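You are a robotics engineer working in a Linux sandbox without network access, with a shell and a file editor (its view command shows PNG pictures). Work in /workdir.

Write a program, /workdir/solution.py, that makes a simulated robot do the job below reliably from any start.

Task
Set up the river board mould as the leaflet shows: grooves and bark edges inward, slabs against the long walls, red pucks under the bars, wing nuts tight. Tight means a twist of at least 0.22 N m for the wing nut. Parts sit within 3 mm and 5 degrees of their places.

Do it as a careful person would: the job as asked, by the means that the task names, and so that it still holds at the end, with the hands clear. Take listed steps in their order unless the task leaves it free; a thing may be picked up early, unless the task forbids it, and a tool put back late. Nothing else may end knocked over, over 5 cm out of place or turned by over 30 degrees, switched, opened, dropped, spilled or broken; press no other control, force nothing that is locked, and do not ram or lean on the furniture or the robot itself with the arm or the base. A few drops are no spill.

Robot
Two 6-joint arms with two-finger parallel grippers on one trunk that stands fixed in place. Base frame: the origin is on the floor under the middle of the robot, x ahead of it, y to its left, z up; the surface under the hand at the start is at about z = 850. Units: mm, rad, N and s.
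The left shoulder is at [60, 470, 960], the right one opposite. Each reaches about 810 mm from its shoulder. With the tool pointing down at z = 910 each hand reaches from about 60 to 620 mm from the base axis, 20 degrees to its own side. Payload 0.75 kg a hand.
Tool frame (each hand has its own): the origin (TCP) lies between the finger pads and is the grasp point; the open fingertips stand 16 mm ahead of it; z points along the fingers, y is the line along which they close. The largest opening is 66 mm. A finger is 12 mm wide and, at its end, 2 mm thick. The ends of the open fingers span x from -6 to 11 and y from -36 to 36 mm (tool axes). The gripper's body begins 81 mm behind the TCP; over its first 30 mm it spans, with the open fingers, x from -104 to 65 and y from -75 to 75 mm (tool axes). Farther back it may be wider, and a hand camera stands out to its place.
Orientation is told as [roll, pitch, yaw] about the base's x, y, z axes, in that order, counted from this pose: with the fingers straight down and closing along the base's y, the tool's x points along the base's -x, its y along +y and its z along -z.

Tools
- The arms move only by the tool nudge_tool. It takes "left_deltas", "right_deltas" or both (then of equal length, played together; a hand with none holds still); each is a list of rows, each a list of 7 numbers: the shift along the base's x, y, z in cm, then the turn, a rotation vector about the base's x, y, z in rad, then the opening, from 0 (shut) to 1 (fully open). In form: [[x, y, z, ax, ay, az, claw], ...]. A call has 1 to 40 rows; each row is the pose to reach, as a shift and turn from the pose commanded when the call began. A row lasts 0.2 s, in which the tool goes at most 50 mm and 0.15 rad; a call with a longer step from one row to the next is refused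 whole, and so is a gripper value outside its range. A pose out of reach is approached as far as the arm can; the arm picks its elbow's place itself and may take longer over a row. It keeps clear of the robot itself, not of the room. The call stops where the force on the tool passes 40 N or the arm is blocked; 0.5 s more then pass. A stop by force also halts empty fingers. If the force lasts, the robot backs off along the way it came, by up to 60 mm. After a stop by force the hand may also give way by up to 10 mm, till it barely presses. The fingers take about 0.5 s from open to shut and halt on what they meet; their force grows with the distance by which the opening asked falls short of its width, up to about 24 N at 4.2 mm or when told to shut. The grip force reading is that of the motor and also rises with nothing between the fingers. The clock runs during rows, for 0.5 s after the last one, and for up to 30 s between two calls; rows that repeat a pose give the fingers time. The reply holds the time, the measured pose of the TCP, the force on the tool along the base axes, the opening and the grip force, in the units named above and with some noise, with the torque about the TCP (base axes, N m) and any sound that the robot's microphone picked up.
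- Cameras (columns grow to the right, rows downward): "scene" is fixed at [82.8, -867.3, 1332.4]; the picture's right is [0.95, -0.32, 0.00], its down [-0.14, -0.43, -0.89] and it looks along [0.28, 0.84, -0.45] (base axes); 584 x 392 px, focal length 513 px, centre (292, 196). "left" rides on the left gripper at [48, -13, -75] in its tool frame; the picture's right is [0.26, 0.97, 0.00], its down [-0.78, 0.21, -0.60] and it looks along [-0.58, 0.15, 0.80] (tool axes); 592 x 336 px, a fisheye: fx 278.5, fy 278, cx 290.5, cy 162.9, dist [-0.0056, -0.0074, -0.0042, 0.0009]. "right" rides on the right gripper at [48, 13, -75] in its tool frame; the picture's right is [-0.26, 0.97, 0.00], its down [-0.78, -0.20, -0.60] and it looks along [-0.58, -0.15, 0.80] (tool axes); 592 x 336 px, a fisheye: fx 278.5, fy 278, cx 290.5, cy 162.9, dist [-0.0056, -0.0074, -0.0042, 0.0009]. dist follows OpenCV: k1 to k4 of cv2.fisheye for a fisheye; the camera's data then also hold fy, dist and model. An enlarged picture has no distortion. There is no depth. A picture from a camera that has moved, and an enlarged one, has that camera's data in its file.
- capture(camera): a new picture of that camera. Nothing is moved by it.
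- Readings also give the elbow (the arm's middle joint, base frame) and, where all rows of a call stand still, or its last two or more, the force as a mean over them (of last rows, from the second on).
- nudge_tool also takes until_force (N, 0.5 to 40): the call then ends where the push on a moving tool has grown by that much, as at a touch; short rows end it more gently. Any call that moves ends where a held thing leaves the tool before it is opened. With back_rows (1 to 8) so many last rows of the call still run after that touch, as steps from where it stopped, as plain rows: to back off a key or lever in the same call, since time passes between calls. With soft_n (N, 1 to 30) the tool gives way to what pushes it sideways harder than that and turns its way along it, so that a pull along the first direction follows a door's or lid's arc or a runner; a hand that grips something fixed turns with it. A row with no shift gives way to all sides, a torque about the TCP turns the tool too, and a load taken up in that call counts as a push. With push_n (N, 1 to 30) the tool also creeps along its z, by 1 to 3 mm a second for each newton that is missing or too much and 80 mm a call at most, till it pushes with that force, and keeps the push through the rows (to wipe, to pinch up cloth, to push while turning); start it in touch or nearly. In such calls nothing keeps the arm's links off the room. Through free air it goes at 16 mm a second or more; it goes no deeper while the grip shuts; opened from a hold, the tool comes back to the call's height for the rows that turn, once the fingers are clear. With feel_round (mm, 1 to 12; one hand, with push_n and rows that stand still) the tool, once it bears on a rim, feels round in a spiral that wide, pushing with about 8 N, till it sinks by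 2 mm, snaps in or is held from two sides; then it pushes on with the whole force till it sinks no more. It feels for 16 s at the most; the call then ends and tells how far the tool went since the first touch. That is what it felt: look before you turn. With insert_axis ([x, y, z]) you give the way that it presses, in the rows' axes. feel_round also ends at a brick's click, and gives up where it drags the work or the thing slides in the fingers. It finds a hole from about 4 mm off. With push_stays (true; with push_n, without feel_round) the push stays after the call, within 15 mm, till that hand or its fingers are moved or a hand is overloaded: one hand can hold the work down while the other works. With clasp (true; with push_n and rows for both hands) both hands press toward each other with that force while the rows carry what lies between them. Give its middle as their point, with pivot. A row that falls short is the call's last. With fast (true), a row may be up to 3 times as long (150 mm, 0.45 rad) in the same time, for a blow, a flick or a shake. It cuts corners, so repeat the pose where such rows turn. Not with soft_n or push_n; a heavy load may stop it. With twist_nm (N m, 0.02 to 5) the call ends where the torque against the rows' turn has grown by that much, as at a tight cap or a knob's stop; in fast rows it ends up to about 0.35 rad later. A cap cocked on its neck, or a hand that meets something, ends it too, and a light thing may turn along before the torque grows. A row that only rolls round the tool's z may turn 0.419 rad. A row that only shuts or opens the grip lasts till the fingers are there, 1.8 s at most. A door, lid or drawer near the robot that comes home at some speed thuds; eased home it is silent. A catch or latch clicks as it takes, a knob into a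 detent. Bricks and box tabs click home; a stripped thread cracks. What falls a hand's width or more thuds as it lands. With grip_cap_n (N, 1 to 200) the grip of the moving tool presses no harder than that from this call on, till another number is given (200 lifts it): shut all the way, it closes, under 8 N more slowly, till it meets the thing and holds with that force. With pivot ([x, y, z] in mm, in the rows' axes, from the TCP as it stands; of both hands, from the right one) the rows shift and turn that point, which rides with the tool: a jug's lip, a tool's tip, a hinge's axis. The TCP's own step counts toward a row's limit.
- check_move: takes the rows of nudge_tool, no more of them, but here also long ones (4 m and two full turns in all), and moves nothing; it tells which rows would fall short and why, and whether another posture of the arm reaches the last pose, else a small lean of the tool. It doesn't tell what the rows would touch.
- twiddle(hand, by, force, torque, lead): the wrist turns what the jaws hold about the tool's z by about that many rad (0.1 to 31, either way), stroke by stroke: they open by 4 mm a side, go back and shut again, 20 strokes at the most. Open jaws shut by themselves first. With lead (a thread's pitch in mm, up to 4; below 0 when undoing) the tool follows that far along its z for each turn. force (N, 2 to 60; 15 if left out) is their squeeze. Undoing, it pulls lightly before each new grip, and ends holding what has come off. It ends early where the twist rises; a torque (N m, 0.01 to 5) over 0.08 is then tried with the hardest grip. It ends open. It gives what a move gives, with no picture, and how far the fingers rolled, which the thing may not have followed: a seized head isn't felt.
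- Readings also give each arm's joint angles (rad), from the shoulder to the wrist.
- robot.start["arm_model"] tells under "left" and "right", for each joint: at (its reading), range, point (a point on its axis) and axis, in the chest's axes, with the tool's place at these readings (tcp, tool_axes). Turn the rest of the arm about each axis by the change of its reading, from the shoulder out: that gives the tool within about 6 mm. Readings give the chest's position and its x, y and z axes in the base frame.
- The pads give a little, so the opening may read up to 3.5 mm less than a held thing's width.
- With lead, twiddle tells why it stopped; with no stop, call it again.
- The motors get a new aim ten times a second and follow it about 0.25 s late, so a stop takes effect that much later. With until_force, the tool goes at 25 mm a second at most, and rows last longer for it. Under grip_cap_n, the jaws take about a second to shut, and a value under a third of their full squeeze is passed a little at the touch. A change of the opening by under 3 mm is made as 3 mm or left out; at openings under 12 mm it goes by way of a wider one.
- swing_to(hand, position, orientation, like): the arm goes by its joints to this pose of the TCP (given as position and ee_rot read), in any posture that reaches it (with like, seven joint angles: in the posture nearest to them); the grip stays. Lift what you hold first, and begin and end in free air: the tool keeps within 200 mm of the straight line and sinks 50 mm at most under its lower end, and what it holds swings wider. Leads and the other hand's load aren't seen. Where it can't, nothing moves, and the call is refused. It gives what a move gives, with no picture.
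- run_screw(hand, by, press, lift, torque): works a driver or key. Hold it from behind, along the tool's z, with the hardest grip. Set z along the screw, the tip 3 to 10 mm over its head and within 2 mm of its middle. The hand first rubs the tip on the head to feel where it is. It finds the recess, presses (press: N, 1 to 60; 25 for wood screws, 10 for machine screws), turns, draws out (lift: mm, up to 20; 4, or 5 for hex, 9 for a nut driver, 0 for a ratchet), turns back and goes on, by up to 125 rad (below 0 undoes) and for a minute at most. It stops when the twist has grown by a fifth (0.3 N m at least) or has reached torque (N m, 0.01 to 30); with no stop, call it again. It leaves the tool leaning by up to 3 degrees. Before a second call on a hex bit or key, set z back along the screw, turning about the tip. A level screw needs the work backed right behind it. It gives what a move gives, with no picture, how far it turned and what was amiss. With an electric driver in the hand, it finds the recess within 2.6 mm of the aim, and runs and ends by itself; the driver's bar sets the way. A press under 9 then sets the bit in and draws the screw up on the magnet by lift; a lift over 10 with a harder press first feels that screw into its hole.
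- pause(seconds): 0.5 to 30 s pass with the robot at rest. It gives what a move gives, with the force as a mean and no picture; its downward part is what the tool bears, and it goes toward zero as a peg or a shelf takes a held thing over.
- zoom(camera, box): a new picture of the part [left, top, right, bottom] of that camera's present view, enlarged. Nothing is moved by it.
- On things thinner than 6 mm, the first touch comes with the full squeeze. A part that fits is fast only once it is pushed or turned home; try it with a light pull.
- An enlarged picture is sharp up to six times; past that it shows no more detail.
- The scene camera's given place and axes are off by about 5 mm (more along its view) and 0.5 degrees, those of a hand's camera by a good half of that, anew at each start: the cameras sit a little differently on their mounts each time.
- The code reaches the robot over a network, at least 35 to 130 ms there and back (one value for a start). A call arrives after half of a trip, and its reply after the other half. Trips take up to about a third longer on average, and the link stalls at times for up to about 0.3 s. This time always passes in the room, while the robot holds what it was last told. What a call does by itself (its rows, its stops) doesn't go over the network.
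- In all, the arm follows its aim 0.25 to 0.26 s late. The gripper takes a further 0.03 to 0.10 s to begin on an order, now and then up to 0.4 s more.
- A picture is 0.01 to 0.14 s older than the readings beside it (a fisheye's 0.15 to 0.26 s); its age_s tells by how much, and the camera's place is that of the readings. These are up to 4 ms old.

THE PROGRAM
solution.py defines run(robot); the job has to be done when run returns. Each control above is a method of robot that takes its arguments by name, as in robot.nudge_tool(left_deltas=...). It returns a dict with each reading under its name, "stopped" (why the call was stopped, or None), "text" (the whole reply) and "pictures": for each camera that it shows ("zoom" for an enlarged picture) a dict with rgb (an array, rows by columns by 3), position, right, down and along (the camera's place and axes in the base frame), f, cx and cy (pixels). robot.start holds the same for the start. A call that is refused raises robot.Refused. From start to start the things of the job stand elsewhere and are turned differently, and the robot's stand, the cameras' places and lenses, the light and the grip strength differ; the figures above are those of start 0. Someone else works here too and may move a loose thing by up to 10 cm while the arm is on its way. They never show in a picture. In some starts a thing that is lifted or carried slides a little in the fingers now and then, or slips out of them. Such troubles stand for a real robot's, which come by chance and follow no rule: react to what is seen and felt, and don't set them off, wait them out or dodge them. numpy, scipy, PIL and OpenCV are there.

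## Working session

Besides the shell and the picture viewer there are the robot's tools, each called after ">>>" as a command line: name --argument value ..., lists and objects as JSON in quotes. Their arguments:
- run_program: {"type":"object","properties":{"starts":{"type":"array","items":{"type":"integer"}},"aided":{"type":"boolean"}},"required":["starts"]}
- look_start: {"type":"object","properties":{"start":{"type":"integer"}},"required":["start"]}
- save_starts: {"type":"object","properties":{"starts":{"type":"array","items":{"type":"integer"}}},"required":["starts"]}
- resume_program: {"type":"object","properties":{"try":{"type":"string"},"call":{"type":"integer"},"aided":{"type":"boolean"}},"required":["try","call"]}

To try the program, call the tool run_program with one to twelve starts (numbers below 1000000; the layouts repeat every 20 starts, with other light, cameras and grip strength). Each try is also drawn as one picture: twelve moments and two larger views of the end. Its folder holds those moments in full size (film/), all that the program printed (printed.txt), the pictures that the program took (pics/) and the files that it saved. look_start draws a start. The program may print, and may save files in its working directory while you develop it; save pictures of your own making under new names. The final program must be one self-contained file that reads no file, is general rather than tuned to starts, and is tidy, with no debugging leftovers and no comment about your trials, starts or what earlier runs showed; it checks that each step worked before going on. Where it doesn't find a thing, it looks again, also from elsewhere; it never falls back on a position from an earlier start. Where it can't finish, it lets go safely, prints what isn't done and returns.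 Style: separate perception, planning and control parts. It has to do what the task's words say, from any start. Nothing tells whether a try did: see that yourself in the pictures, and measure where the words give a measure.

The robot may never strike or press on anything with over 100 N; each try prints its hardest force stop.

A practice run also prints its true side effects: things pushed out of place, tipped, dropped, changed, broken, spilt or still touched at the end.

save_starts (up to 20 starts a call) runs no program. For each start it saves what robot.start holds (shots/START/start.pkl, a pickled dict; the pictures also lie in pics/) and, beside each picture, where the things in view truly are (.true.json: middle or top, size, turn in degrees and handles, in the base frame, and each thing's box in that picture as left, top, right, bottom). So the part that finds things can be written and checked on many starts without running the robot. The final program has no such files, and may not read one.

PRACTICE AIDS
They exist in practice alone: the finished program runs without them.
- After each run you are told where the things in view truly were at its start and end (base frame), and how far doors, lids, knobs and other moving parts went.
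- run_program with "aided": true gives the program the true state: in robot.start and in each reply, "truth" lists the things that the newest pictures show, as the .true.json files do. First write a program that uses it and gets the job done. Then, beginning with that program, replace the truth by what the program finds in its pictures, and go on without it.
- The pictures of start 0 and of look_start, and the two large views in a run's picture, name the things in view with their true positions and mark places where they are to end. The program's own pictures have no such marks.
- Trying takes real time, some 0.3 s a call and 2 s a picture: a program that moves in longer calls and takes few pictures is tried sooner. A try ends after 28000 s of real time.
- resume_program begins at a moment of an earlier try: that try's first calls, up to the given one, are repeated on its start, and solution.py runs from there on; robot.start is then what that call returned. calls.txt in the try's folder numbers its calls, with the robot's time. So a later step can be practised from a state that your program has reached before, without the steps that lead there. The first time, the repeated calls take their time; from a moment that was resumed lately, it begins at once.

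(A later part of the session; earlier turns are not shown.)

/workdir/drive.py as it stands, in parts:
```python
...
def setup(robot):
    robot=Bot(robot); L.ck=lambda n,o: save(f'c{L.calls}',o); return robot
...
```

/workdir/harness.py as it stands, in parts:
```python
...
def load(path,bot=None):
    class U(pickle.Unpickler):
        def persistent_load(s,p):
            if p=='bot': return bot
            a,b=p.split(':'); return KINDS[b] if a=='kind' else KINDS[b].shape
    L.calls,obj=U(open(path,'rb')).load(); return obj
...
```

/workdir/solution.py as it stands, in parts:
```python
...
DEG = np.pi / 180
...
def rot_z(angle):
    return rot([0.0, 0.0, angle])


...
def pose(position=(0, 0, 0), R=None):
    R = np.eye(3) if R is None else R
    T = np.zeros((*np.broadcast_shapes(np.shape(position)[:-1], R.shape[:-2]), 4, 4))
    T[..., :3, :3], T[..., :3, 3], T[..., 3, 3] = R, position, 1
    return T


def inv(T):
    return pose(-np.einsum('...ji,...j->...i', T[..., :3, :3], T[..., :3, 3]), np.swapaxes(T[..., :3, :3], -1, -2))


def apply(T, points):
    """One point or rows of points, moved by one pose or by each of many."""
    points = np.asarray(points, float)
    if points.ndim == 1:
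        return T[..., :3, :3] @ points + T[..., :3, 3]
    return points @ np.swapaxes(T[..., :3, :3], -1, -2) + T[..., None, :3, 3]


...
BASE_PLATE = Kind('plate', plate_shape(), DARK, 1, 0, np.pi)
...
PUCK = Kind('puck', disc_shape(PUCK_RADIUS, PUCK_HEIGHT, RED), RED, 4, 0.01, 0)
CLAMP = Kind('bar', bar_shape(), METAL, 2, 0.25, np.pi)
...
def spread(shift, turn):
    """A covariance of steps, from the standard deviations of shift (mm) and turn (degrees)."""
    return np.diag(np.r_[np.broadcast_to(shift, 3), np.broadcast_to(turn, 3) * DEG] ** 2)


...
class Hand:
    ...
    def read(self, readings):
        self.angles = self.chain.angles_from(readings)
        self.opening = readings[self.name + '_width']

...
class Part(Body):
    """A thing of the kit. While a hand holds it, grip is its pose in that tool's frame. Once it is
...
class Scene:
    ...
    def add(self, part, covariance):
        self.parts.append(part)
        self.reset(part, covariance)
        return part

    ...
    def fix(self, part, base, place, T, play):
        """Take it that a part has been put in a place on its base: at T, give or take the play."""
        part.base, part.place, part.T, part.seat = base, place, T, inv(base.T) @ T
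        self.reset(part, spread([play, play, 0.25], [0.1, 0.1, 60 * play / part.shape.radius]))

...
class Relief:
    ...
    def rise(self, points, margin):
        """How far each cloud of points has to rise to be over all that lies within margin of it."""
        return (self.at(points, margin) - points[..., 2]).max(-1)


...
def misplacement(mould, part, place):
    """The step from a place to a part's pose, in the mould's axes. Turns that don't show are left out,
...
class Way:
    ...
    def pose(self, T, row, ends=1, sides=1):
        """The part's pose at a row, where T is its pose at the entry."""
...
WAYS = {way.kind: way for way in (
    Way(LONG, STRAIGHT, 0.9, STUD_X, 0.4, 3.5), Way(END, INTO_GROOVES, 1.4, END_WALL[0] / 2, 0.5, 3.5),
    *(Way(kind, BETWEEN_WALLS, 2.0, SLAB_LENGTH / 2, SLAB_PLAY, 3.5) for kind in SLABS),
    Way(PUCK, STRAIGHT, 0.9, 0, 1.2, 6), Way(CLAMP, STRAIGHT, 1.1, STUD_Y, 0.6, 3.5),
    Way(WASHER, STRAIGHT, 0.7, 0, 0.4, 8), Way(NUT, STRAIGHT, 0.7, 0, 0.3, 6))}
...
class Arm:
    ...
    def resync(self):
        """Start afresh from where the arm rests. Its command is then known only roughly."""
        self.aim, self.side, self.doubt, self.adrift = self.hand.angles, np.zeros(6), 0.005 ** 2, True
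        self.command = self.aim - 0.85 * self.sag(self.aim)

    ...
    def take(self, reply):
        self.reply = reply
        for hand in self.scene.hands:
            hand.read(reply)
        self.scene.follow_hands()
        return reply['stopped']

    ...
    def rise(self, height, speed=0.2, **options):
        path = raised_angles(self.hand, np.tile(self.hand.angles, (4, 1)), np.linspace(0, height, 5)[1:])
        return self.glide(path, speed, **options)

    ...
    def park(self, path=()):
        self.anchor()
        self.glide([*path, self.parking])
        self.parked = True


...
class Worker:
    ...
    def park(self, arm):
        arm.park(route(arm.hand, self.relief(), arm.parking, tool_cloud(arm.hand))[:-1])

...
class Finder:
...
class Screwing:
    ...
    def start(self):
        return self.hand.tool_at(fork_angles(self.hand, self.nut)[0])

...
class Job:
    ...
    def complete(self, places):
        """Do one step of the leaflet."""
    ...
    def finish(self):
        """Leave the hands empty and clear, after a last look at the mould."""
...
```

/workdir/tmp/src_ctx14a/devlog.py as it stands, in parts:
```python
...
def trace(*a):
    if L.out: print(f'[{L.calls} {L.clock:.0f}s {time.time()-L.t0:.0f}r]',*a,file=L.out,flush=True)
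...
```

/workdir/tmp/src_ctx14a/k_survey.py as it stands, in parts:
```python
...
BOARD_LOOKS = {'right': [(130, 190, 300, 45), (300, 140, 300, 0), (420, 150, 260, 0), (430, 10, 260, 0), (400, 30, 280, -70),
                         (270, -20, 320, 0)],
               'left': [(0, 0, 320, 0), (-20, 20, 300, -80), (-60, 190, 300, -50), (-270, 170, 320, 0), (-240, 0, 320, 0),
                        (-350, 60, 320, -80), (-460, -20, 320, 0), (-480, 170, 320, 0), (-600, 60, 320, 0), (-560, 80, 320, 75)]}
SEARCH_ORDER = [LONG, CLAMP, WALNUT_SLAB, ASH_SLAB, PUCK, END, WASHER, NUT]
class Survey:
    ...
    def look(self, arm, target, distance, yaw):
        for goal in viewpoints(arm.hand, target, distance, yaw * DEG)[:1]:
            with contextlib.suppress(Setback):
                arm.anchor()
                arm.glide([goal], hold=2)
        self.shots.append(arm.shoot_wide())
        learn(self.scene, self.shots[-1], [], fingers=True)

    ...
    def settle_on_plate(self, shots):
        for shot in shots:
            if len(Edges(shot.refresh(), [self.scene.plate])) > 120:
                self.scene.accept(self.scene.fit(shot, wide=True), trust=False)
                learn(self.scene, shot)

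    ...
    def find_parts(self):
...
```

```bash
cd /workdir; cat src/j_motion.py | sed -n 1,140p; cat src/k_survey.py; sed -n 300,320p runs/044_start112/calls.txt | cut -c1-150
```

```text
from i_plan import *
# ======================================================================================
# Control 1: moving one arm and taking its pictures
# ======================================================================================

DEAD_BAND = np.array([3.0, 17.0, 4.0, 3.0, 6.0, 3.0]) * 1e-3
SLACK = np.array([0.6, 1.0, 1.0, 1.5, 1.5, 2.0]) * 1e-3
OWN_SAG = np.array([0.0, 2.8, 1.5, 0.0, 7.0, 0.0]) * 1e-3
COMPLIANCE = np.array([8.5, 10.0, 5.0, 8.0, 10.0, 10.0]) * 1e-3
MOST_ROWS, MOST_BIAS, EASY_BEND = 40, 0.03, 0.33


class Setback(Exception):
    """A step didn't work, and has to be planned anew."""


class Stopped(Setback):
    """A move was cut short, as the tool met something or lost its load."""


def row_lengths(chain, path):
    """The steps along a path of joint angles, as shares of what one row may do."""
    poses = chain.forward(np.array(path))
    turns = Rotation.from_matrix(poses[1:, :3, :3] @ np.swapaxes(poses[:-1, :3, :3], 1, 2)).magnitude()
    rolls = ~np.diff(path, axis=0)[:, :5].any(1)
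    return np.maximum(np.linalg.norm(np.diff(poses[:, :3, 3], axis=0), axis=1) / 50, turns / np.where(rolls, 0.41, 0.15))


def paced(chain, path, speed):
    """Rows of joint angles along a path, easing in and out. Speed is the share of a row's limit.
    A stretched arm goes slower, as its force reading is easily upset."""
    bends = path[1:, 2]
    lengths = np.maximum(row_lengths(chain, path) * np.maximum(speed / np.maximum(1.25 * bends ** 2, 0.12), 1),
                         speed * np.abs(np.diff(path[:, 2])) / np.maximum(0.2 * (bends - 0.2), 0.02))
    travelled = np.r_[0, np.cumsum(lengths + 1e-6)]
    for count in itertools.count(1):
        pace = np.minimum(np.minimum(np.arange(count), np.arange(count)[::-1]) + 1, 3)
        if pace.max() / pace.sum() * travelled[-1] <= speed:
            stations = np.cumsum(pace) / pace.sum() * travelled[-1]
            return np.array([np.interp(stations, travelled, column) for column in path.T]).T


class Arm:
    """The joints rest anywhere within a dead band round their command, so the command leads
    each joint by the band on the side that it is to move to. It also makes up for a load that it bears."""

    def __init__(self, robot, scene, hand):
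        self.robot, self.scene, self.hand, self.chain = robot, scene, hand, hand.chain
        self.claw, self.haste, self.bearing, self.reply, self.parked = 1.0, 1.0, False, robot.start, False
        self.bias = self.anchored_bias = np.zeros(6)
        self.resync()

    def sag(self, angles):
        """How far the joints rest beyond their command, under the weight of the arm and its load."""
        return self.hand.own_torques(angles) * OWN_SAG + self.hand.load_torques(angles) * COMPLIANCE * self.bearing

    def resync(self):
        """Start afresh from where the arm rests. Its command is then known only roughly."""
        self.aim, self.side, self.doubt, self.adrift = self.hand.angles, np.zeros(6), 0.005 ** 2, True
        self.command = self.aim - 0.85 * self.sag(self.aim)

    def anchor(self):
        """In free air, make a command that is known only roughly the true one."""
        if self.adrift:
            self.adrift, self.bias = False, self.anchored_bias
            T, name = self.chain.forward(self.command), self.hand.name
            angles = Rotation.from_matrix(T[:3, :3] @ TOOL_DOWN.T).as_euler('xyz')
            if self.take(self.robot.swing_to(hand=name, position=T[:3, 3].tolist(), orientation=angles.tolist(),
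                                             like=list(self.reply[name + '_joint angles']))):
                self.resync()

    def take(self, reply):
        self.reply = reply
        for hand in self.scene.hands:
            hand.read(reply)
        self.scene.follow_hands()
        return reply['stopped']

    def send(self, commands, **options):
        """Play commanded joint angles as rows. Returns whether a stop that the options ask for came."""
        self.parked, path = False, np.array([self.command, *commands])
        poses = self.chain.forward(path)
        poses = [poses[0]] + [blend(A, B, share) for A, B, length in zip(poses, poses[1:], row_lengths(self.chain, path))
                              for share in np.linspace(0, 1, int(length * 1.03) + 2)[1:]]
        for first in range(0, len(poses) - 1, MOST_ROWS):
            deltas = [[*(step_between(poses[first], T) * np.repeat([0.1, 1], 3)).tolist(), float(self.claw)]
                      for T in poses[first + 1:first + 1 + MOST_ROWS]]
            if self.take(self.robot.nudge_tool(**{self.hand.name + '_deltas': deltas}, **options)):
                self.resync()
                if not options:
                    self.haste = max(0.7 * self.haste, 0.4)
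                    raise Stopped(self.reply['stopped'])
                return True
        self.command = path[-1]
        record(self)
        return False

    def follow(self, rows, free=True, hold=1, **options):
        """Lead the joints through rows of wanted angles. A free move teaches the arm its bias and
        ends in the middle of the dead band, where nothing creeps. Other moves go on from the last aim."""
        rows = np.array(rows)
        turning = start = self.hand.angles if free else self.aim
        leads = []
        for row in rows:
            moving = np.abs(row - turning) > SLACK
            self.side, turning = np.where(moving, np.sign(row - turning), self.side), np.where(moving, row, turning)
            leads.append(DEAD_BAND * self.side)
        commands = list(rows + self.bias - self.sag(rows) + leads)
        if self.send(commands + commands[-1:] * hold + [commands[-1] - 0.8 * leads[-1]] * free, **options):
            return True
        self.aim = rows[-1]
        if free:
            self.doubt += (0.003 * norm(rows[-1] - start)) ** 2 + 0.001 ** 2
            gain = self.doubt / (self.doubt + 0.003 ** 2)
            learned = np.clip(self.bias + gain * (rows[-1] - self.hand.angles), -MOST_BIAS, MOST_BIAS) - self.bias
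            self.bias, self.doubt = self.bias + learned, self.doubt * (1 - gain)
            self.anchored_bias = self.anchored_bias if self.adrift else self.bias
            self.adrift |= np.abs(rows[-1] - self.hand.angles).max() > 2 * MOST_BIAS
            self.aim, self.side = rows[-1] - learned + 0.2 * leads[-1], np.zeros(6)
        return False

    def glide(self, path, speed=0.7, **options):
        """Go along a path of joint angles."""
        path = [self.hand.angles if options.get('free', True) else self.aim, *path]
        dense = np.vstack([np.linspace(a, b, int(norm(b - a) / 0.05) + 2)[:-1] for a, b in zip(path, path[1:])] + path[-1:])
        return self.follow(paced(self.chain, dense, min(speed, max(speed * self.haste, 0.15))), **options)

    def through(self, poses, speed=0.2, **options):
        """Take the tool straight from pose to pose."""
        path, start = [], self.hand.tool if options.get('free', True) else self.hand.tool_at(self.aim)
        for T in poses:
            step = step_between(start, T)
            path += list(stepped(start, np.linspace(0, 1, int(norm(step * np.repeat([1, 150], 3)) / 15) + 2)[1:, None] * step))
            start = T
        return self.glide(self.reachable(np.array(path)), speed, **options)

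    def dip(self, depth):
        """Lower the tool by the shoulder alone, which keeps it best in line."""
        reach = norm((self.hand.tool[:3, 3] - self.chain.shoulder)[:2])
        self.follow([self.aim + np.eye(6)[1] * depth / reach], free=False, hold=2)
from j_motion import *
# ======================================================================================
# Control 2: the first look round
# ======================================================================================

FIRST_LOOKS = [(400, -40, 0), (400, -20, 80), (470, -120, 0), (400, 60, 30), (330, -100, -30)]
BOARD_LOOKS = {'right': [(130, 190, 300, 45), (300, 140, 300, 0), (420, 150, 260, 0), (430, 10, 260, 0), (400, 30, 280, -70),
                         (270, -20, 320, 0)],
               'left': [(0, 0, 320, 0), (-20, 20, 300, -80), (-60, 190, 300, -50), (-270, 170, 320, 0), (-240, 0, 320, 0),
                        (-350, 60, 320, -80), (-460, -20, 320, 0), (-480, 170, 320, 0), (-600, 60, 320, 0), (-560, 80, 320, 75)]}
SEARCH_ORDER = [LONG, CLAMP, WALNUT_SLAB, ASH_SLAB, PUCK, END, WASHER, NUT]


class Survey:
    def __init__(self, scene, arms):
        self.scene, self.arms, self.shots = scene, arms, []

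    def look(self, arm, target, distance, yaw):
        for goal in viewpoints(arm.hand, target, distance, yaw * DEG)[:1]:
            with contextlib.suppress(Setback):
                arm.anchor()
                arm.glide([goal], hold=2)
        self.shots.append(arm.shoot_wide())
        learn(self.scene, self.shots[-1], [], fingers=True)

    def refreshed(self):
        return [shot.refresh() for shot in self.shots]

    def settle_on_plate(self, shots):
        for shot in shots:
            if len(Edges(shot.refresh(), [self.scene.plate])) > 120:
                self.scene.accept(self.scene.fit(shot, wide=True), trust=False)
                learn(self.scene, shot)

    def run(self):
        left, right = self.arms
        left.park()
        for count, (x, y, yaw) in enumerate(FIRST_LOOKS, 1):
            self.look(right, np.array([x, y, TABLE_Z + 20]), 320, yaw)
            if count >= 3:
                score, T = find_plate(self.refreshed())
                trace('plate', score, T[:3, 3], heading(T[:3, 0]) / DEG)
                if score > 0.5:
                    break
        self.scene.plate = self.scene.add(Part(BASE_PLATE, T), spread([25, 25, 0.02], [0.02, 0.02, 5]))
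        self.settle_on_plate(self.shots)
        for arm in (right, left):
            for x, y, distance, yaw in BOARD_LOOKS[arm.hand.name]:
                self.look(arm, apply(self.scene.board, (x, y, -10)), distance, yaw)
                self.settle_on_plate(self.shots[-1:])
            arm.park()
        self.find_parts()

    def find_parts(self):
        board = self.scene.board[2, 3] + BOARD_TOP
        for kind in SEARCH_ORDER:
            xs, ys = ((-720, 490), (-110, 260)) if kind is END else BOARD
            region, levels = apply(self.scene.board, box_corners(xs, ys, (0,))), [board + h for h in kind.heights]
            for body in seek(kind, self.refreshed(), region, levels, list(self.scene.parts), kind.count, 0.42):
                add_found(self.scene, kind, body.T)
            if kind in (ASH_SLAB, WASHER):
                for shot in self.shots:
                    learn(self.scene, shot)
300 620.5 s nudge_tool
301 624.5 s nudge_tool
302 624.6 s zoom
303 626.0 s nudge_tool
304 628.2 s nudge_tool
305 629.4 s nudge_tool
306 631.9 s nudge_tool
307 632.1 s zoom
308 637.1 s nudge_tool
309 638.1 s nudge_tool
310 639.3 s nudge_tool
311 642.1 s nudge_tool
312 643.9 s nudge_tool
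313 644.8 s swing_to
314 650.8 s nudge_tool
315 650.9 s zoom
316 654.6 s nudge_tool
317 654.7 s zoom
318 661.4 s nudge_tool
319 661.6 s zoom
320 673.2 s nudge_tool
```

```bash
cd /workdir; cat > tmp/t_112.py <<'EOF'
import sys; sys.path.insert(0,'/workdir')
from drive import *
import k_survey
def run(robot):
    bot=setup(robot); start=pickle.load(open('/workdir/shots/112/start.pkl','rb'))
    bot.start={**start, **{k:v for k,v in bot.start.items() if k!='pictures'}}
    job=Job(bot); sc=job.scene; T=pose((377,26,879),rot_z(-96.2*DEG))
    sc.plate=sc.add(Part(BASE_PLATE,T),spread([2,2,0.3],[0.1,0.1,1])); sc.board_on_plate=inv(T)@pose((378,25.5,879),rot_z(-95.9*DEG))
    for p in list(itertools.chain(*job.steps))[:5]:
        part=sc.add(Part(p.kind,T@p.T),spread(1,1)); sc.fix(part,sc.plate,p,T@p.T,WAYS[p.kind].play)
    s=Survey(sc,job.arms); left,right=job.arms
    left.rise(80); right.rise(20); left.park()
    for arm in (right,left):
        for x,y,d,yaw in [(0,0,320,0),(0,0,300,70)]+(BOARD_LOOKS['right'][1:5] if arm is right else []):
            s.look(arm,apply(sc.board,(x,y,-10)),d,yaw); s.settle_on_plate(s.shots[-1:])
        arm.park()
    k_survey.SEARCH_ORDER[:]=[CLAMP,PUCK]
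    s.find_parts()
    job.worker=Worker(sc,job.arms); job.finder=Finder(job.worker)
    job.complete(job.steps[2])
    trace('FINAL', *[f'\n   FINAL {p.name} {misplacement(sc.plate.T, p, p.place) * [1, 1, 1, 57, 57, 57]}' for p in sc.parts if p.place])
    job.finish()
EOF
cp tmp/t_112.py solution.py; python3 -c "import solution"
```

```text
(no output)
```

>>> resume_program --try "044_start112" --call 313

```text
start 112: the program crashed; ended at 1081 s after 137 calls; force stops 0; side effects: none; picture: runs/048_start112/film.png
truly, at the start (base frame, mm): long mould wall middle [526.0, 10.0, 882.0], turned -96.0 degrees; end wall middle [433.0, 427.0, 882.0], turned -96.0 degrees; clamp bar middle [390.0, -199.0, 870.0], turned -96.0 degrees; long mould wall middle [570.0, -31.0, 882.0], turned -88.0 degrees; end wall middle [508.0, 548.0, 877.0], turned 42.0 degrees; clamp bar middle [384.0, -259.0, 870.0], turned -96.0 degrees; walnut slab middle [455.0, 250.0, 874.0], turned 174.0 degrees; ash slab middle [465.0, 341.0, 874.0], turned 174.0 degrees; pressure puck middle [283.0, -309.0, 869.0], turned -96.0 degrees; wide washer middle [278.0, -361.0, 871.0], turned -96.0 degrees; pressure puck middle [353.0, -316.0, 869.0], turned -96.0 degrees; wide washer middle [347.0, -368.0, 871.0], turned -96.0 degrees; pressure puck middle [422.0, -323.0, 869.0], turned -96.0 degrees; wide washer middle [417.0, -375.0, 871.0], turned -96.0 degrees; pressure puck middle [536.0, -351.0, 869.0], turned 102.0 degrees; wide washer middle [487.0, -383.0, 871.0], turned -96.0 degrees
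truly, at the end (base frame, mm): long mould wall middle [290.0, 36.0, 899.0], turned -96.0 degrees; end wall middle [394.0, 175.0, 899.0], turned 84.0 degrees; clamp bar middle [390.0, -199.0, 870.0], turned -96.0 degrees; long mould wall middle [464.0, 16.0, 899.0], turned 83.0 degrees; end wall middle [360.0, -123.0, 899.0], turned 84.0 degrees; clamp bar middle [384.0, -259.0, 870.0], turned -96.0 degrees; walnut slab middle [329.0, 31.0, 891.0], turned -96.0 degrees; ash slab middle [460.0, 262.0, 890.0], turned 159.0 degrees; pressure puck middle [283.0, -309.0, 869.0], turned -96.0 degrees; wide washer middle [278.0, -361.0, 871.0], turned -96.0 degrees; pressure puck middle [353.0, -316.0, 869.0], turned -96.0 degrees; wide washer middle [347.0, -368.0, 871.0], turned -96.0 degrees; pressure puck middle [422.0, -323.0, 869.0], turned -96.0 degrees; wide washer middle [417.0, -376.0, 871.0], turned -96.0 degrees; pressure puck middle [536.0, -351.0, 869.0], turned 102.0 degrees; wide washer middle [487.0, -383.0, 871.0], turned -96.0 degrees
Traceback (most recent call last):
  File "solution.py", line 20, in run
    job.complete(job.steps[2])
    ~~~~~~~~~~~~^^^^^^^^^^^^^^
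  File "/workdir/src/o_job.py", line 141, in complete
    elif not self.advance(places):
             ~~~~~~~~~~~~^^^^^^^^
  File "/workdir/src/o_job.py", line 88, in advance
    self.bring(vacant)
    ~~~~~~~~~~^^^^^^^^
  File "/workdir/src/o_job.py", line 56, in bring
    return self.search(vacant)
           ~~~~~~~~~~~^^^^^^^^
  File "/workdir/src/o_job.py", line 48, in search
    raise Unfinished(f'no {vacant[0].kind.name} was found')
o_job.Unfinished: no ash slab was found
```

```bash
cd /workdir; cp tmp/built_044.py solution.py; ./lg runs/048_start112 | grep -v "fit \|slips" | cut -c1-200 | head -60; ls runs/048_start112/snap | head -80 | tr '\n' ' '
```

```text
runs/048_start112
[7 660s] learn right 0.0 0 [0. 0. 0. 0. 0. 0.]
[7 660s] learn right 0.19 858 [0.8 -0.1 1. 0. 0.2 -0.1]
[9 665s] learn right 0.0 0 [0. 0. 0. 0. 0. 0.]
[9 665s] learn right 0.13 821 [0.4 -0.4 -1.4 0.3 0.1 -0.]
[11 670s] learn right 0.0 0 [0. 0. 0. 0. 0. 0.]
[11 670s] learn right 0.07 323 [0. 0.2 -0.6 0. -0. 0.1]
[13 673s] learn right 0.0 0 [0. 0. 0. 0. 0. 0.]
[15 675s] learn right 0.0 0 [0. 0. 0. 0. 0. 0.]
[17 680s] learn right 0.0 0 [0. 0. 0. 0. 0. 0.]
[20 688s] learn left 0.03 14 [-0.1 -0. -0. -0. 0. 0.]
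[20 688s] learn left 0.05 825 [-0.9 -1.1 -0.8 0.2 -0.1 -0.1]
[22 692s] learn left 0.1 13 [-0. -0. -0. -0. 0. 0.]
[22 692s] learn left 0.04 894 [0. -0.3 0.9 0.1 -0. -0.]
[23 697s] seek bar 0.3 0.25 [643. 379. 870.] 59 0
[23 697s] seek bar 0.3 0.21 [651. 394. 870.] 60 0
[23 697s] seek bar 0.3 0.18 [636. 363. 870.] 59 0
[23 697s] seek puck 0.09 0.17 [497. -89. 869.] 0 0
[23 697s] seek puck 0.08 0.08 [379. 477. 869.] 0 0
[23 697s] seek puck 0.08 0.06 [604. 496. 869.] 0 0
[23 697s] seek puck 0.08 0.04 [509. 505. 869.] 0 0
[23 697s] seek puck 0.08 0.03 [493. 505. 869.] 0 0
[23 697s] seek puck 0.08 0.03 [322. 507. 869.] 0 0
[23 697s] seek puck 0.08 0.01 [554. 501. 869.] 0 0
[23 697s] CK c23 call 23
[40 732s] seek ash * 0.29 0.41 [410. -180. 875.] -6 0
[40 732s] seek ash 0.34 0.36 [413. -187. 932.] -6 0
[40 732s] seek ash 0.29 0.39 [429. -182. 875.] -6 0
[40 732s] seek ash 0.35 0.28 [404. -186. 932.] -6 0
[40 732s] seek ash 0.32 0.26 [399. -184. 917.] -6 0
[40 732s] seek ash 0.24 0.3 [387. -178. 875.] -6 0
[40 732s] seek ash 0.22 0.26 [407. -195. 875.] 177 0
[40 732s] seek ash 0.25 0.22 [456. -186. 892.] -6 0
[40 732s] seek ash 0.23 0.23 [446. -183. 875.] -6 0
[40 732s] seek ash 0.55 0.31 [261. -219. 947.] 85 89
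[40 732s] seek ash 0.55 0.29 [261. -219. 947.] -95 91
[40 732s] seek ash 0.32 0.3 [414. -198. 890.] -6 86
[40 732s] seek ash 0.32 0.29 [414. -198. 891.] 174 93
[40 732s] seek ash 0.52 0.21 [264. -182. 948.] -95 90
[40 732s] seek ash 0.29 0.28 [399. -197. 890.] -6 87
[40 732s] seek ash 0.52 0.2 [264. -182. 948.] 85 89
[40 732s] seek ash 0.29 0.26 [399. -197. 889.] 174 93
[40 732s] seek ash 0.28 0.2 [406. -178. 931.] -15 87
[40 732s] seek ash 0.28 0.17 [406. -177. 932.] 166 91
[40 732s] sweep 0.52
[61 801s] seek ash * 0.32 0.39 [426. -183. 892.] -6 0
[61 801s] seek ash 0.28 0.39 [429. -182. 875.] -6 0
[61 801s] seek ash 0.29 0.35 [409. -180. 875.] -6 0
[61 801s] seek ash 0.34 0.31 [413. -187. 932.] -6 0
[61 801s] seek ash 0.23 0.33 [393. -178. 875.] -6 0
[61 801s] seek ash 0.34 0.24 [398. -186. 932.] -6 0
[61 801s] seek ash 0.24 0.27 [470. -188. 892.] -6 0
[61 801s] seek ash 0.32 0.22 [399. -184. 917.] -6 0
[61 801s] seek ash 0.55 0.31 [261. -219. 947.] 85 89
[61 801s] seek ash 0.55 0.29 [261. -219. 947.] -95 91
[61 801s] seek ash 0.32 0.3 [414. -198. 890.] -6 86
[61 801s] seek ash 0.32 0.29 [414. -198. 891.] 174 93
[61 801s] seek ash 0.25 0.31 [460. -201. 877.] 174 93
[61 801s] seek ash 0.25 0.31 [450. -202. 891.] 174 93
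[61 801s] seek ash 0.51 0.21 [264. -182. 948.] -95 90
0025_look.jpg 0027_look.jpg 0030_look.jpg 0032_look.jpg 0034_look.jpg 0036_look.jpg 0038_look.jpg 0040_look.jpg 0043_look.jpg 0045_look.jpg 0047_look.jpg 0049_look.jpg 0051_look.jpg 0053_look.jpg 0055_look.jpg 0057_look.jpg 0059_look.jpg 0061_look.jpg 0063_look.jpg 0065_look.jpg 0068_look.jpg 0070_look.jpg 0072_look.jpg 0074_look.jpg 0076_look.jpg 0078_look.jpg 0081_look.jpg 0083_look.jpg 0085_look.jpg 0087_look.jpg 0089_look.jpg 0091_look.jpg 0093_look.jpg 0095_look.jpg 0097_look.jpg 0099_look.jpg 0101_look.jpg 0103_look.jpg 0106_look.jpg 0108_look.jpg 0110_look.jpg 0112_look.jpg 0114_look.jpg 0116_look.jpg 0119_look.jpg 0121_look.jpg 0123_look.jpg 0125_look.jpg 0127_look.jpg 0129_look.jpg 0131_look.jpg 0133_look.jpg 0135_look.jpg 0137_look.jpg 
```

```bash
cd /workdir; python3 - <<'EOF'
s=open('tmp/t_112.py').read()
s=s.replace("""    bot.start={**start, **{k:v for k,v in bot.start.items() if k!='pictures'}}
    job=Job(bot);""","""    now,bot.start=bot.start,start
    job=Job(bot)
    for a in job.arms: a.take(now); a.resync()
   """)
open('tmp/t_112.py','w').write(s)
EOF
cat tmp/t_112.py | sed -n 4,12p; cp tmp/t_112.py solution.py; python3 -c "import solution"
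```

```text
def run(robot):
    bot=setup(robot); start=pickle.load(open('/workdir/shots/112/start.pkl','rb'))
    now,bot.start=bot.start,start
    job=Job(bot)
    for a in job.arms: a.take(now); a.resync()
    sc=job.scene; T=pose((377,26,879),rot_z(-96.2*DEG))
    sc.plate=sc.add(Part(BASE_PLATE,T),spread([2,2,0.3],[0.1,0.1,1])); sc.board_on_plate=inv(T)@pose((378,25.5,879),rot_z(-95.9*DEG))
    for p in list(itertools.chain(*job.steps))[:5]:
        part=sc.add(Part(p.kind,T@p.T),spread(1,1)); sc.fix(part,sc.plate,p,T@p.T,WAYS[p.kind].play)
```

>>> resume_program --try "044_start112" --call 313

```text
start 112: the program crashed; ended at 2883 s after 610 calls; force stops 0; side effects: none; picture: runs/049_start112/film.png
truly, at the start (base frame, mm): long mould wall middle [526.0, 10.0, 882.0], turned -96.0 degrees; end wall middle [433.0, 427.0, 882.0], turned -96.0 degrees; clamp bar middle [390.0, -199.0, 870.0], turned -96.0 degrees; long mould wall middle [570.0, -31.0, 882.0], turned -88.0 degrees; end wall middle [508.0, 548.0, 877.0], turned 42.0 degrees; clamp bar middle [384.0, -259.0, 870.0], turned -96.0 degrees; walnut slab middle [455.0, 250.0, 874.0], turned 174.0 degrees; ash slab middle [465.0, 341.0, 874.0], turned 174.0 degrees; pressure puck middle [283.0, -309.0, 869.0], turned -96.0 degrees; wide washer middle [278.0, -361.0, 871.0], turned -96.0 degrees; pressure puck middle [353.0, -316.0, 869.0], turned -96.0 degrees; wide washer middle [347.0, -368.0, 871.0], turned -96.0 degrees; pressure puck middle [422.0, -323.0, 869.0], turned -96.0 degrees; wide washer middle [417.0, -375.0, 871.0], turned -96.0 degrees; pressure puck middle [536.0, -351.0, 869.0], turned 102.0 degrees; wide washer middle [487.0, -383.0, 871.0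], turned -96.0 degrees
truly, at the end (base frame, mm): long mould wall middle [290.0, 36.0, 899.0], turned -96.0 degrees; end wall middle [394.0, 175.0, 899.0], turned 84.0 degrees; clamp bar middle [390.0, -199.0, 870.0], turned -96.0 degrees; long mould wall middle [464.0, 16.0, 899.0], turned 83.0 degrees; end wall middle [360.0, -123.0, 899.0], turned 84.0 degrees; clamp bar middle [384.0, -259.0, 870.0], turned -96.0 degrees; walnut slab middle [329.0, 31.0, 891.0], turned -96.0 degrees; ash slab middle [460.0, 262.0, 890.0], turned 159.0 degrees; pressure puck middle [283.0, -309.0, 869.0], turned -96.0 degrees; wide washer middle [278.0, -361.0, 871.0], turned -96.0 degrees; pressure puck middle [353.0, -316.0, 869.0], turned -96.0 degrees; wide washer middle [347.0, -368.0, 871.0], turned -96.0 degrees; pressure puck middle [422.0, -323.0, 869.0], turned -96.0 degrees; wide washer middle [417.0, -376.0, 871.0], turned -96.0 degrees; pressure puck middle [536.0, -351.0, 869.0], turned 102.0 degrees; wide washer middle [487.0, -383.0, 871.0], turned -96.0 degrees
Setback in step 4: lost sight of the ash slab
Setback in step 4: lost sight of the ash slab
Setback in step 4: lost sight of the ash slab
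Traceback (most recent call last):
  File "solution.py", line 22, in run
    job.complete(job.steps[2])
    ~~~~~~~~~~~~^^^^^^^^^^^^^^
  File "/workdir/src/o_job.py", line 141, in complete
    elif not self.advance(places):
             ~~~~~~~~~~~~^^^^^^^^
  File "/workdir/src/o_job.py", line 88, in advance
    self.bring(vacant)
    ~~~~~~~~~~^^^^^^^^
  File "/workdir/src/o_job.py", line 56, in bring
    return self.search(vacant)
           ~~~~~~~~~~~^^^^^^^^
  File "/workdir/src/o_job.py", line 48, in search
    raise Unfinished(f'no {vacant[0].kind.name} was found')
o_job.Unfinished: no ash slab was found
```

```bash
cd /workdir; cp tmp/built_044.py solution.py; ./lg runs/049_start112 | grep -v "fit \|slips\|seek.* 0\.[0-4][0-9]* 0\.[0-4]" | cut -c1-160 | head -90
```

```text
runs/049_start112
[7 661s] learn right 0.85 127 [-0.3 0.6 -0.7 0.1 0. -0.1]
[7 661s] learn right 0.85 853 [-0.4 -0.1 -0.1 0. -0.1 0.]
[9 666s] learn right 0.88 125 [-0. 0. -0. -0. -0. -0.]
[9 666s] learn right 0.85 759 [-0.1 -0.1 -0.1 0. -0. -0.]
[11 671s] learn right 0.9 125 [-0. 0. -0. -0. -0. -0.]
[13 674s] learn right 0.86 124 [0. 0. -0. -0. -0. -0.]
[15 676s] learn right 0.82 124 [0. 0. 0. -0. -0. -0.]
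[17 680s] learn right 0.86 124 [0. 0. 0. -0. 0. -0.]
[20 689s] learn left 0.98 119 [-5.4 -3.5 3.8 -0.1 0.1 0.]
[20 689s] learn left 0.86 848 [0.1 0.2 0.1 -0. 0. -0.]
[22 694s] learn left 0.81 117 [-0.2 0.1 0. -0. -0.1 -0.2]
[22 694s] learn left 0.82 844 [-0.1 -0.1 -0. 0. -0. -0.]
[23 699s] seek bar * 0.87 0.81 [382. -258. 870.] 174 0
[23 699s] seek bar * 0.81 0.69 [388. -199. 870.] 174 0
[23 699s] seek bar 0.62 0.4 [395. -259. 870.] 174 0
[23 699s] seek bar 0.64 0.37 [374. -197. 870.] 174 0
[23 699s] seek bar 0.57 0.38 [366. -256. 870.] 174 0
[23 699s] seek puck * 0.86 0.84 [351. -315. 869.] 1 0
[23 699s] seek puck * 0.84 0.81 [534. -350. 869.] 0 0
[23 699s] seek puck * 0.86 0.71 [282. -308. 869.] 0 0
[23 699s] seek puck * 0.88 0.67 [420. -322. 869.] 0 0
[23 699s] CK c23 call 23
[40 739s] seek ash 0.51 0.24 [492. -41. 932.] -87 0
[40 739s] seek ash * 0.62 0.51 [218. -328. 877.] 90 99
[40 739s] seek ash 0.62 0.5 [218. -328. 874.] -90 80
[40 739s] seek ash * 0.67 0.48 [248. -6. 930.] -91 90
[40 739s] seek ash 0.63 0.49 [216. -327. 891.] 85 85
[40 739s] seek ash 0.51 0.51 [386. -172. 907.] -6 90
[40 739s] seek ash 0.64 0.44 [218. -308. 874.] -90 81
[40 739s] seek ash 0.64 0.4 [215. -308. 889.] -96 86
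[40 739s] seek ash 0.61 0.41 [250. -26. 946.] -92 94
[40 739s] seek ash 0.67 0.37 [249. -6. 931.] 90 87
[40 739s] seek ash 0.59 0.38 [515. -485. 880.] 2 79
[40 739s] seek ash 0.64 0.37 [215. -308. 889.] 84 94
[40 739s] seek ash 0.61 0.37 [381. -484. 891.] 3 80
[40 739s] seek ash 0.63 0.37 [221. -325. 890.] -91 78
[40 739s] seek ash 0.61 0.36 [381. -483. 891.] -179 100
[40 739s] seek ash 0.64 0.33 [213. -307. 880.] 84 98
[40 739s] seek ash 0.59 0.3 [515. -483. 879.] -177 92
[40 739s] seek ash 0.61 0.28 [249. -26. 946.] 89 92
[40 739s] seek ash 0.51 0.3 [382. -172. 907.] 174 90
[40 739s] sweep 0.52
[61 810s] seek ash * 0.62 0.58 [218. -328. 878.] 91 103
[61 810s] seek ash 0.64 0.52 [218. -308. 874.] -90 81
[61 810s] seek ash 0.62 0.5 [218. -328. 874.] -90 80
[61 810s] seek ash * 0.5 0.55 [386. -172. 907.] 174 90
[61 810s] seek ash 0.64 0.4 [215. -307. 890.] -96 87
[61 810s] seek ash 0.64 0.38 [215. -307. 889.] 84 94
[61 810s] seek ash 0.63 0.37 [216. -326. 890.] 84 87
[61 810s] seek ash 0.5 0.4 [386. -172. 908.] -7 91
[61 810s] seek ash 0.65 0.35 [300. 332. 947.] 85 96
[61 810s] seek ash 0.61 0.35 [381. -484. 890.] 2 80
[61 810s] seek ash 0.65 0.34 [300. 333. 946.] -95 83
[61 810s] seek ash 0.61 0.34 [380. -484. 890.] -178 100
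[61 810s] seek ash 0.63 0.33 [216. -326. 890.] -96 94
[61 810s] seek ash 0.64 0.33 [213. -307. 880.] 84 98
[61 810s] seek ash 0.59 0.3 [221. -208. 879.] -91 88
[61 810s] seek ash 0.59 0.28 [220. -208. 879.] 90 92
[61 810s] sweep 0.61
[66 851s] seek ash 0.52 0.47 [257. -312. 863.] -94 0
[66 851s] seek ash * 0.52 0.41 [250. -299. 892.] -96 0
[66 851s] seek ash 0.51 0.39 [250. -308. 875.] -96 0
[66 851s] seek ash 0.55 0.35 [252. -282. 875.] -96 0
[66 851s] seek ash 0.51 0.31 [247. -332. 875.] -96 0
[66 851s] seek ash * 0.62 0.58 [196. -262. 877.] 91 84
[66 851s] seek ash 0.63 0.56 [196. -361. 878.] 90 84
[66 851s] seek ash 0.63 0.55 [192. -360. 874.] -90 81
[66 851s] seek ash 0.62 0.55 [197. -261. 880.] -90 93
[66 851s] seek ash 0.63 0.52 [197. -288. 881.] 90 87
[66 851s] seek ash 0.63 0.51 [197. -288. 881.] -90 93
[66 851s] seek ash * 0.56 0.5 [243. -300. 889.] -96 93
[66 851s] seek ash 0.55 0.45 [244. -302. 879.] 84 90
[66 851s] seek ash 0.55 0.44 [244. -302. 879.] -96 90
[66 851s] seek ash 0.56 0.41 [244. -299. 891.] 84 90
[66 851s] refind [0.44, 0.44, 0.5, 0.5, 0.5, 0.56]
[74 879s] refind [0.38, 0.42, 0.43, 0.44, 0.44, 0.44]
[90 922s] seek ash * 0.61 0.39 [214. -373. 880.] -91 84
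[90 922s] seek ash * 0.59 0.36 [505. -496. 885.] 2 77
[90 922s] seek ash 0.64 0.34 [214. -350. 881.] -91 84
[90 922s] seek ash 0.63 0.33 [208. -357. 886.] -96 86
[90 922s] seek ash 0.59 0.34 [505. -494. 889.] -178 99
[90 922s] seek ash 0.63 0.32 [208. -356. 884.] 84 95
[90 922s] seek ash 0.65 0.32 [215. -270. 878.] 90 95
[90 922s] seek ash 0.61 0.33 [214. -373. 879.] 89 97
[90 922s] seek ash 0.59 0.31 [217. -374. 889.] -90 83
[90 922s] seek ash 0.64 0.3 [214. -350. 879.] 89 97
[90 922s] seek ash 0.65 0.29 [216. -270. 878.] -90 86
[90 922s] seek ash 0.59 0.3 [217. -374. 891.] 90 99
[90 922s] sweep 0.51
```

```bash
cd /workdir; cat src/g_search.py | sed -n 95,259p
```

```text
            score = mean([edges[b % self.DIRECTIONS] for b in bins], outline) * mean(itertools.repeat(colour), inside)
            which[score > best] = index
            best = np.maximum(best, score)
        best *= self.within
        found = []
        for _ in range(most):
            y, x = np.unravel_index(best.argmax(), best.shape)
            found.append((float(best[y, x]), shifted(templates[which[y, x]][0], [*(self.low + np.array([x, y]) * self.cell), 0])))
            cv2.circle(best, (int(x), int(y)), round(apart / self.cell), 0, -1)
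        return found


def spread_out(points, count):
    """Indices of some points that lie far from each other."""
    chosen, distance = [0], np.linalg.norm(points - points[0], axis=1)
    while len(chosen) < min(count, len(points)):
        chosen.append(int(distance.argmax()))
        distance = np.minimum(distance, np.linalg.norm(points - points[chosen[-1]], axis=1))
    return chosen


def top_templates(shape, rest, yaws):
    """Templates of the top face of a shape that rests at the pose rest."""
    height = np.sort(apply(rest, shape.samples[:, :3])[:, 2])[-len(shape.samples) // 4]
    seen = shape.seen_from(apply(inv(rest), [0, 0, 1e5]))
    points, normals = apply(rest, seen[:, :3]), seen[:, 6:9] @ rest[:3, :3].T
    top = np.abs(points[:, 2] - height) < 1
    points, normals = points[top], normals[top]
    some = spread_out(np.c_[points[:, :2] / np.ptp(points[:, :2], axis=0) ** 0.5, normals[:, :2]], 56)
    low, high = points.min(0), points.max(0)
    grid = np.array([[x, y, height - 1] for x in np.linspace(low[0], high[0], 12)[1:-1]
                     for y in np.linspace(low[1], high[1], 12)[1:-1]])
    grid = grid[np.min([solid.distance(apply(inv(rest), grid)) for solid in shape.solids], 0) < -0.5]
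    grid = grid[spread_out(grid, 20)]
    turns = [pose(R=rot_z(yaw)) for yaw in yaws]
    return height, [(turn @ rest, *(apply(turn, p)[:, :2] for p in (points[some], normals[some], grid))) for turn in turns]


def best_shots(shots, point, count):
    """The shots that see a point from nearest and steepest."""
    seeing = [s for s in shots if s.shows(point, 25) and not s.hidden(point[None])[0]]
    return sorted(seeing, key=lambda s: norm(s.eye - point) ** 3 / s.focal / (s.eye[2] - point[2]) ** 2)[:count]


def evenly_supported(fit, body):
    """The share of a body's edges that the pictures bear out, with a say for the short ones too."""
    hits, directions = [], []
    for edges in fit.edges:
        mine = edges.owner == edges.bodies.index(body)
        hits.append(np.minimum(edges.matched(edges.linearised([])[0], 1.5)[1][mine] / 0.5, 1))
        directions.append(np.abs(edges.tangents[mine]) @ (np.ptp(body.shape.corners, axis=0) > 100))
    if sum(map(len, hits)) < 12:
        return 0.0
    hits, lengthwise = np.concatenate(hits), np.concatenate(directions) > 0.7
    return float(min(np.mean([hits[group].mean() for group in (lengthwise, ~lengthwise) if group.any()]), hits.mean() + 0.1))


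def tried(kind, T, shots, others, tilt):
    """A guess of a part's pose, settled on the shots that see it best, and how well they bear it out.
    A guess that is mostly hidden counts for little."""
    body = Body(kind.name, kind.shape, T)
    centre = apply(T, kind.shape.centre)
    covariance = lever(centre, body.at) @ spread([2.5, 2.5, 0.7 + min(tilt, 4) / 2], [tilt, tilt, 150 / kind.shape.radius + 1]) \
        @ lever(centre, body.at).T
    fit = Fit(best_shots(shots, centre, 4), [body], [body], covariance, others, 3.5 if kind is NUT else 5.0).hunt(300).settle()
    if tilt < 1:
        body.T = pose([*body.at[:2], T[2, 3]], rot_z(heading(body.T[:3, 0])))
    return evenly_supported(fit, body) * min(fit.support()[1] / (0.7 * kind.shape.radius), 1), body


def flat_guesses(kind, shots, region, levels, borne, most):
    """Poses in which a part with a flat top may lie on one of the levels, with a rough score."""
    cell = 2.5 if kind.shape.big else 1.5
    count = int(kind.period * kind.shape.radius / (1.8 * cell)) + 1
    found = []
    for R, z in itertools.product(kind.rests, levels):
        height, templates = top_templates(kind.shape, kind.resting(R, z), np.arange(count) * kind.period / count)
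        found += Overhead(shots, height, region, kind.shape.radius * 0.6, cell, kind.look).soften(cell).sweep(templates, most, 15)
    return sorted([item for item in found if borne(item[1])], key=lambda item: -item[0])[:most + len(levels)]


def upset_guesses(kind, shots, region, levels, borne, most):
    """Poses in which a long part may lie on a side. It is sought as a block, and a slab may have its bark up."""
    (length, width, height), found = np.ptp(kind.shape.corners, axis=0), []
    for R in (ON_SIDE, ON_SIDE.T):
        look, tall = (DARK, 0.85 * width) if kind in SLABS and R is ON_SIDE else (kind.look, width)
        block = Kind(kind.name, block_shape((length, height, tall), look), look, 1, 0, np.pi)
        found += [(score, T @ kind.resting(rot_z(yaw) @ R, 0)) for yaw in (0, np.pi)[:1 + (kind in SLABS)]
                  for score, T in flat_guesses(block, shots, region, levels, lambda T: borne(T @ kind.resting(R, 0)), most - 2)]
    return found


def sighted_template(shape, rest, eye, z):
    """The template of a shape at the pose rest, as the eye sees it against the level z."""
    def cast(points):
        return (eye + (points - eye) * (z - eye[2]) / (points[:, 2:] - eye[2]))[:, :2]

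    local_eye = apply(inv(rest), eye)
    seen = shape.seen_from(local_eye, rest[2, :3])[::2]
    seen = seen[~np.any([solid.hides(local_eye, seen[:, :3], -0.4) for solid in shape.solids], 0)]
    points, ahead, inside = (cast(apply(rest, seen[:, :3] + step)) for step in (0, seen[:, 3:6], -1.5 * unit(seen[:, 6:9])))
    return rest, points, unit((ahead - points)[:, ::-1] * [1, -1]), inside[::3]


def nut_guesses(kind, shots, region, levels, borne, most, covers):
    """Poses in which a wing nut may stand or lie: grey spots with edges in all directions are tried,
    most of them on the first level."""
    found = []
    for z, count in zip(levels, [most + 8] + [most] * len(levels)):
        overhead = Overhead(shots, z + 10, region, 20, 1.5, kind.look, covers)
        spots = [spot for spot in overhead.spots(count + 8, 22)
                 if all(solid.distance(apply(inv(body.T), spot)) > 2 for body in covers for solid in body.shape.solids)]
        for spot in spots[:count]:
            for shot in best_shots(shots, spot, 1):
                eye = shot.eye - [*spot[:2], 0]
                near = Overhead([shot], spot[2], circle(24, 8, spot[:2]), 25, 1.0, kind.look).soften(1.0)
                for R in kind.rests:
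                    yaws = np.arange(0, np.pi if R is UPRIGHT else 2 * np.pi, 10 * DEG)
                    found += near.sweep([sighted_template(kind.shape, kind.resting(rot_z(yaw) @ R, z), eye, spot[2])
                                         for yaw in yaws], 2, 14)
    found = sorted([item for item in found if borne(item[1])], key=lambda item: -item[0])
    return [(score, T) for i, (score, T) in enumerate(found)
            if all(norm(step_between(T, other)[:3]) > 4 for _, other in found[:i])][:2 * most + 4]


def apart(body, others):
    """Whether a body is clear of the others, and isn't just one of them seen again."""
    def alike_at_sight(other):
        return other.shape is body.shape or not (body.shape.big or other.shape.big or body.shape is NUT.shape)

    return not any(clearance(body, other, 0) < -3 or alike_at_sight(other) and norm((body.at - other.at)[:2]) < 12
                   for other in others)


def seek(kind, shots, region, levels, others, count, least=0.5, borne=lambda T: True, upset=False):
    """Up to count parts of a kind that the shots show within a region, apart from the other bodies."""
    guess = functools.partial(nut_guesses, covers=others) if kind is NUT else upset_guesses if upset else flat_guesses
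    results = []
    for score, T in guess(kind, shots, region, levels, borne, count + 3):
        if all(clearance(Body(kind.name, kind.shape, T), other, 0) > -6 for other in others):
            tilt = 4 if kind is END or T[2, 2] < 0.5 else 0.5
            results.append((score, *tried(kind, T, shots, others, tilt)))
    found = []
    for score, support, body in sorted(results, key=lambda result: -result[1] * result[0] ** 0.5):
        if len(found) < count and support > least and apart(body, [*others, *found]):
            found.append(body)
        trace('   seek', kind.name, '*' if body in found else ' ', round(score, 2), round(support, 2), apply(body.T, kind.shape.centre).round(0), round(heading(body.T[:3, 0]) / DEG), round(np.arccos(min(body.T[2, 2], 1)) / DEG))
    return found


def find_plate(shots, z=TABLE_Z + BOARD_THICKNESS + PLATE_HEIGHT):
    """The mould's frame, roughly, with its y pointing away from the robot."""
    height, templates = top_templates(BASE_PLATE.shape, pose((0, 0, z)), np.arange(-180, 0, 4) * DEG)
    return Overhead(shots, height, rectangle(400, 440) + [420, 0], 170, 5, DARK).soften(8).sweep(templates, 1, 60)[0]


def learn(scene, shot, parts=None, fingers=False, wide=True, least=0.45):
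    """Update the scene from a shot, if the fit is borne out. Returns the fit, or None."""
    fit = scene.fit(shot, parts, fingers, wide)
    support, count = fit.support()
    trace('   learn', shot.hand.name, round(support, 2), count, (fit.strayed()[:6] * [1, 1, 1, 57, 57, 57]).round(1))
    if support < least or count < 25:
        return None
    scene.accept(fit)
    return fit
```

```bash
cd /workdir; ./lg runs/049_start112 | grep -v "fit \|slips\|seek\|learn" | cut -c1-160 | sed -n 6,80p; ./lg runs/049_start112 | grep "seek ash" | grep "\[4[4-7][0-9]\. 2[4-8]" | head -20
```

```text
[74 879s] refind [0.38, 0.42, 0.43, 0.44, 0.44, 0.44]
[90 922s] sweep 0.51
[111 994s] sweep 0.43
[128 1065s] sweep 0.41
[149 1140s] sweep 0.42
[154 1183s] refind [0.39, 0.41, 0.41, 0.42, 0.45, 0.56]
[154 1183s] found ash [214.61 -331.02 873.65] -95.67969572875161 [-1. 0.1 0.]
[154 1183s] CK c154 call 154
[154 1183s] no plan
[154 1183s] !!! SETBACK lost sight of the ash 
[154 1183s] CK c154 call 154
[160 1204s] refind [0.53, 0.54, 0.58, 0.6, 0.66, 0.66]
[168 1229s] refind [0.39, 0.39, 0.39, 0.4, 0.4, 0.44]
[168 1229s] CK c168 call 168
[184 1271s] sweep 0.69
[205 1343s] sweep 0.62
[210 1385s] refind [0.36, 0.37, 0.38, 0.39, 0.39, 0.45]
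[218 1409s] refind [0.37, 0.38, 0.38, 0.38, 0.39, 0.42]
[234 1455s] sweep 0.52
[255 1526s] sweep 0.39
[272 1597s] sweep 0.45
[293 1672s] sweep 0.44
[298 1715s] refind [0.43, 0.45, 0.47, 0.48, 0.48, 0.49]
[306 1743s] refind [0.35, 0.37, 0.37, 0.38, 0.38, 0.4]
[306 1743s] found ash [206.41 -395.01 875.33] -95.71530748065413 [-0.97 0.11 -0.23]
[306 1743s] CK c306 call 306
[306 1743s] no plan
[306 1743s] !!! SETBACK lost sight of the ash 
[306 1743s] CK c306 call 306
[312 1769s] refind [0.48, 0.48, 0.49, 0.5, 0.51, 0.51]
[320 1798s] refind [0.4, 0.4, 0.4, 0.41, 0.42, 0.48]
[320 1798s] CK c320 call 320
[336 1846s] sweep 0.58
[357 1917s] sweep 0.7
[362 1959s] refind [0.45, 0.47, 0.48, 0.54, 0.54, 0.57]
[370 1986s] refind [0.38, 0.38, 0.39, 0.4, 0.42, 0.44]
[386 2032s] sweep 0.47
[407 2103s] sweep 0.4
[424 2174s] sweep 0.44
[445 2249s] sweep 0.45
[450 2292s] refind [0.41, 0.41, 0.42, 0.42, 0.43, 0.45]
[458 2318s] refind [0.35, 0.35, 0.35, 0.36, 0.37, 0.4]
[458 2318s] found ash [189.6 -327.1 873.57] 84.32364767978041 [1. -0.1 0.]
[458 2318s] CK c458 call 458
[458 2318s] no plan
[458 2318s] !!! SETBACK lost sight of the ash 
[458 2318s] CK c458 call 458
[464 2341s] refind [0.52, 0.52, 0.53, 0.58, 0.59, 0.6]
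[472 2368s] refind [0.39, 0.41, 0.41, 0.42, 0.43, 0.5]
[472 2368s] CK c472 call 472
[488 2415s] sweep 0.7
[509 2486s] sweep 0.65
[514 2528s] refind [0.42, 0.43, 0.46, 0.5, 0.52, 0.53]
[522 2556s] refind [0.37, 0.37, 0.38, 0.39, 0.41, 0.41]
[538 2598s] sweep 0.47
[559 2669s] sweep 0.36
[576 2740s] sweep 0.44
[597 2815s] sweep 0.44
[602 2858s] refind [0.41, 0.42, 0.42, 0.47, 0.47, 0.51]
[610 2883s] refind [0.35, 0.35, 0.35, 0.36, 0.37, 0.37]
```

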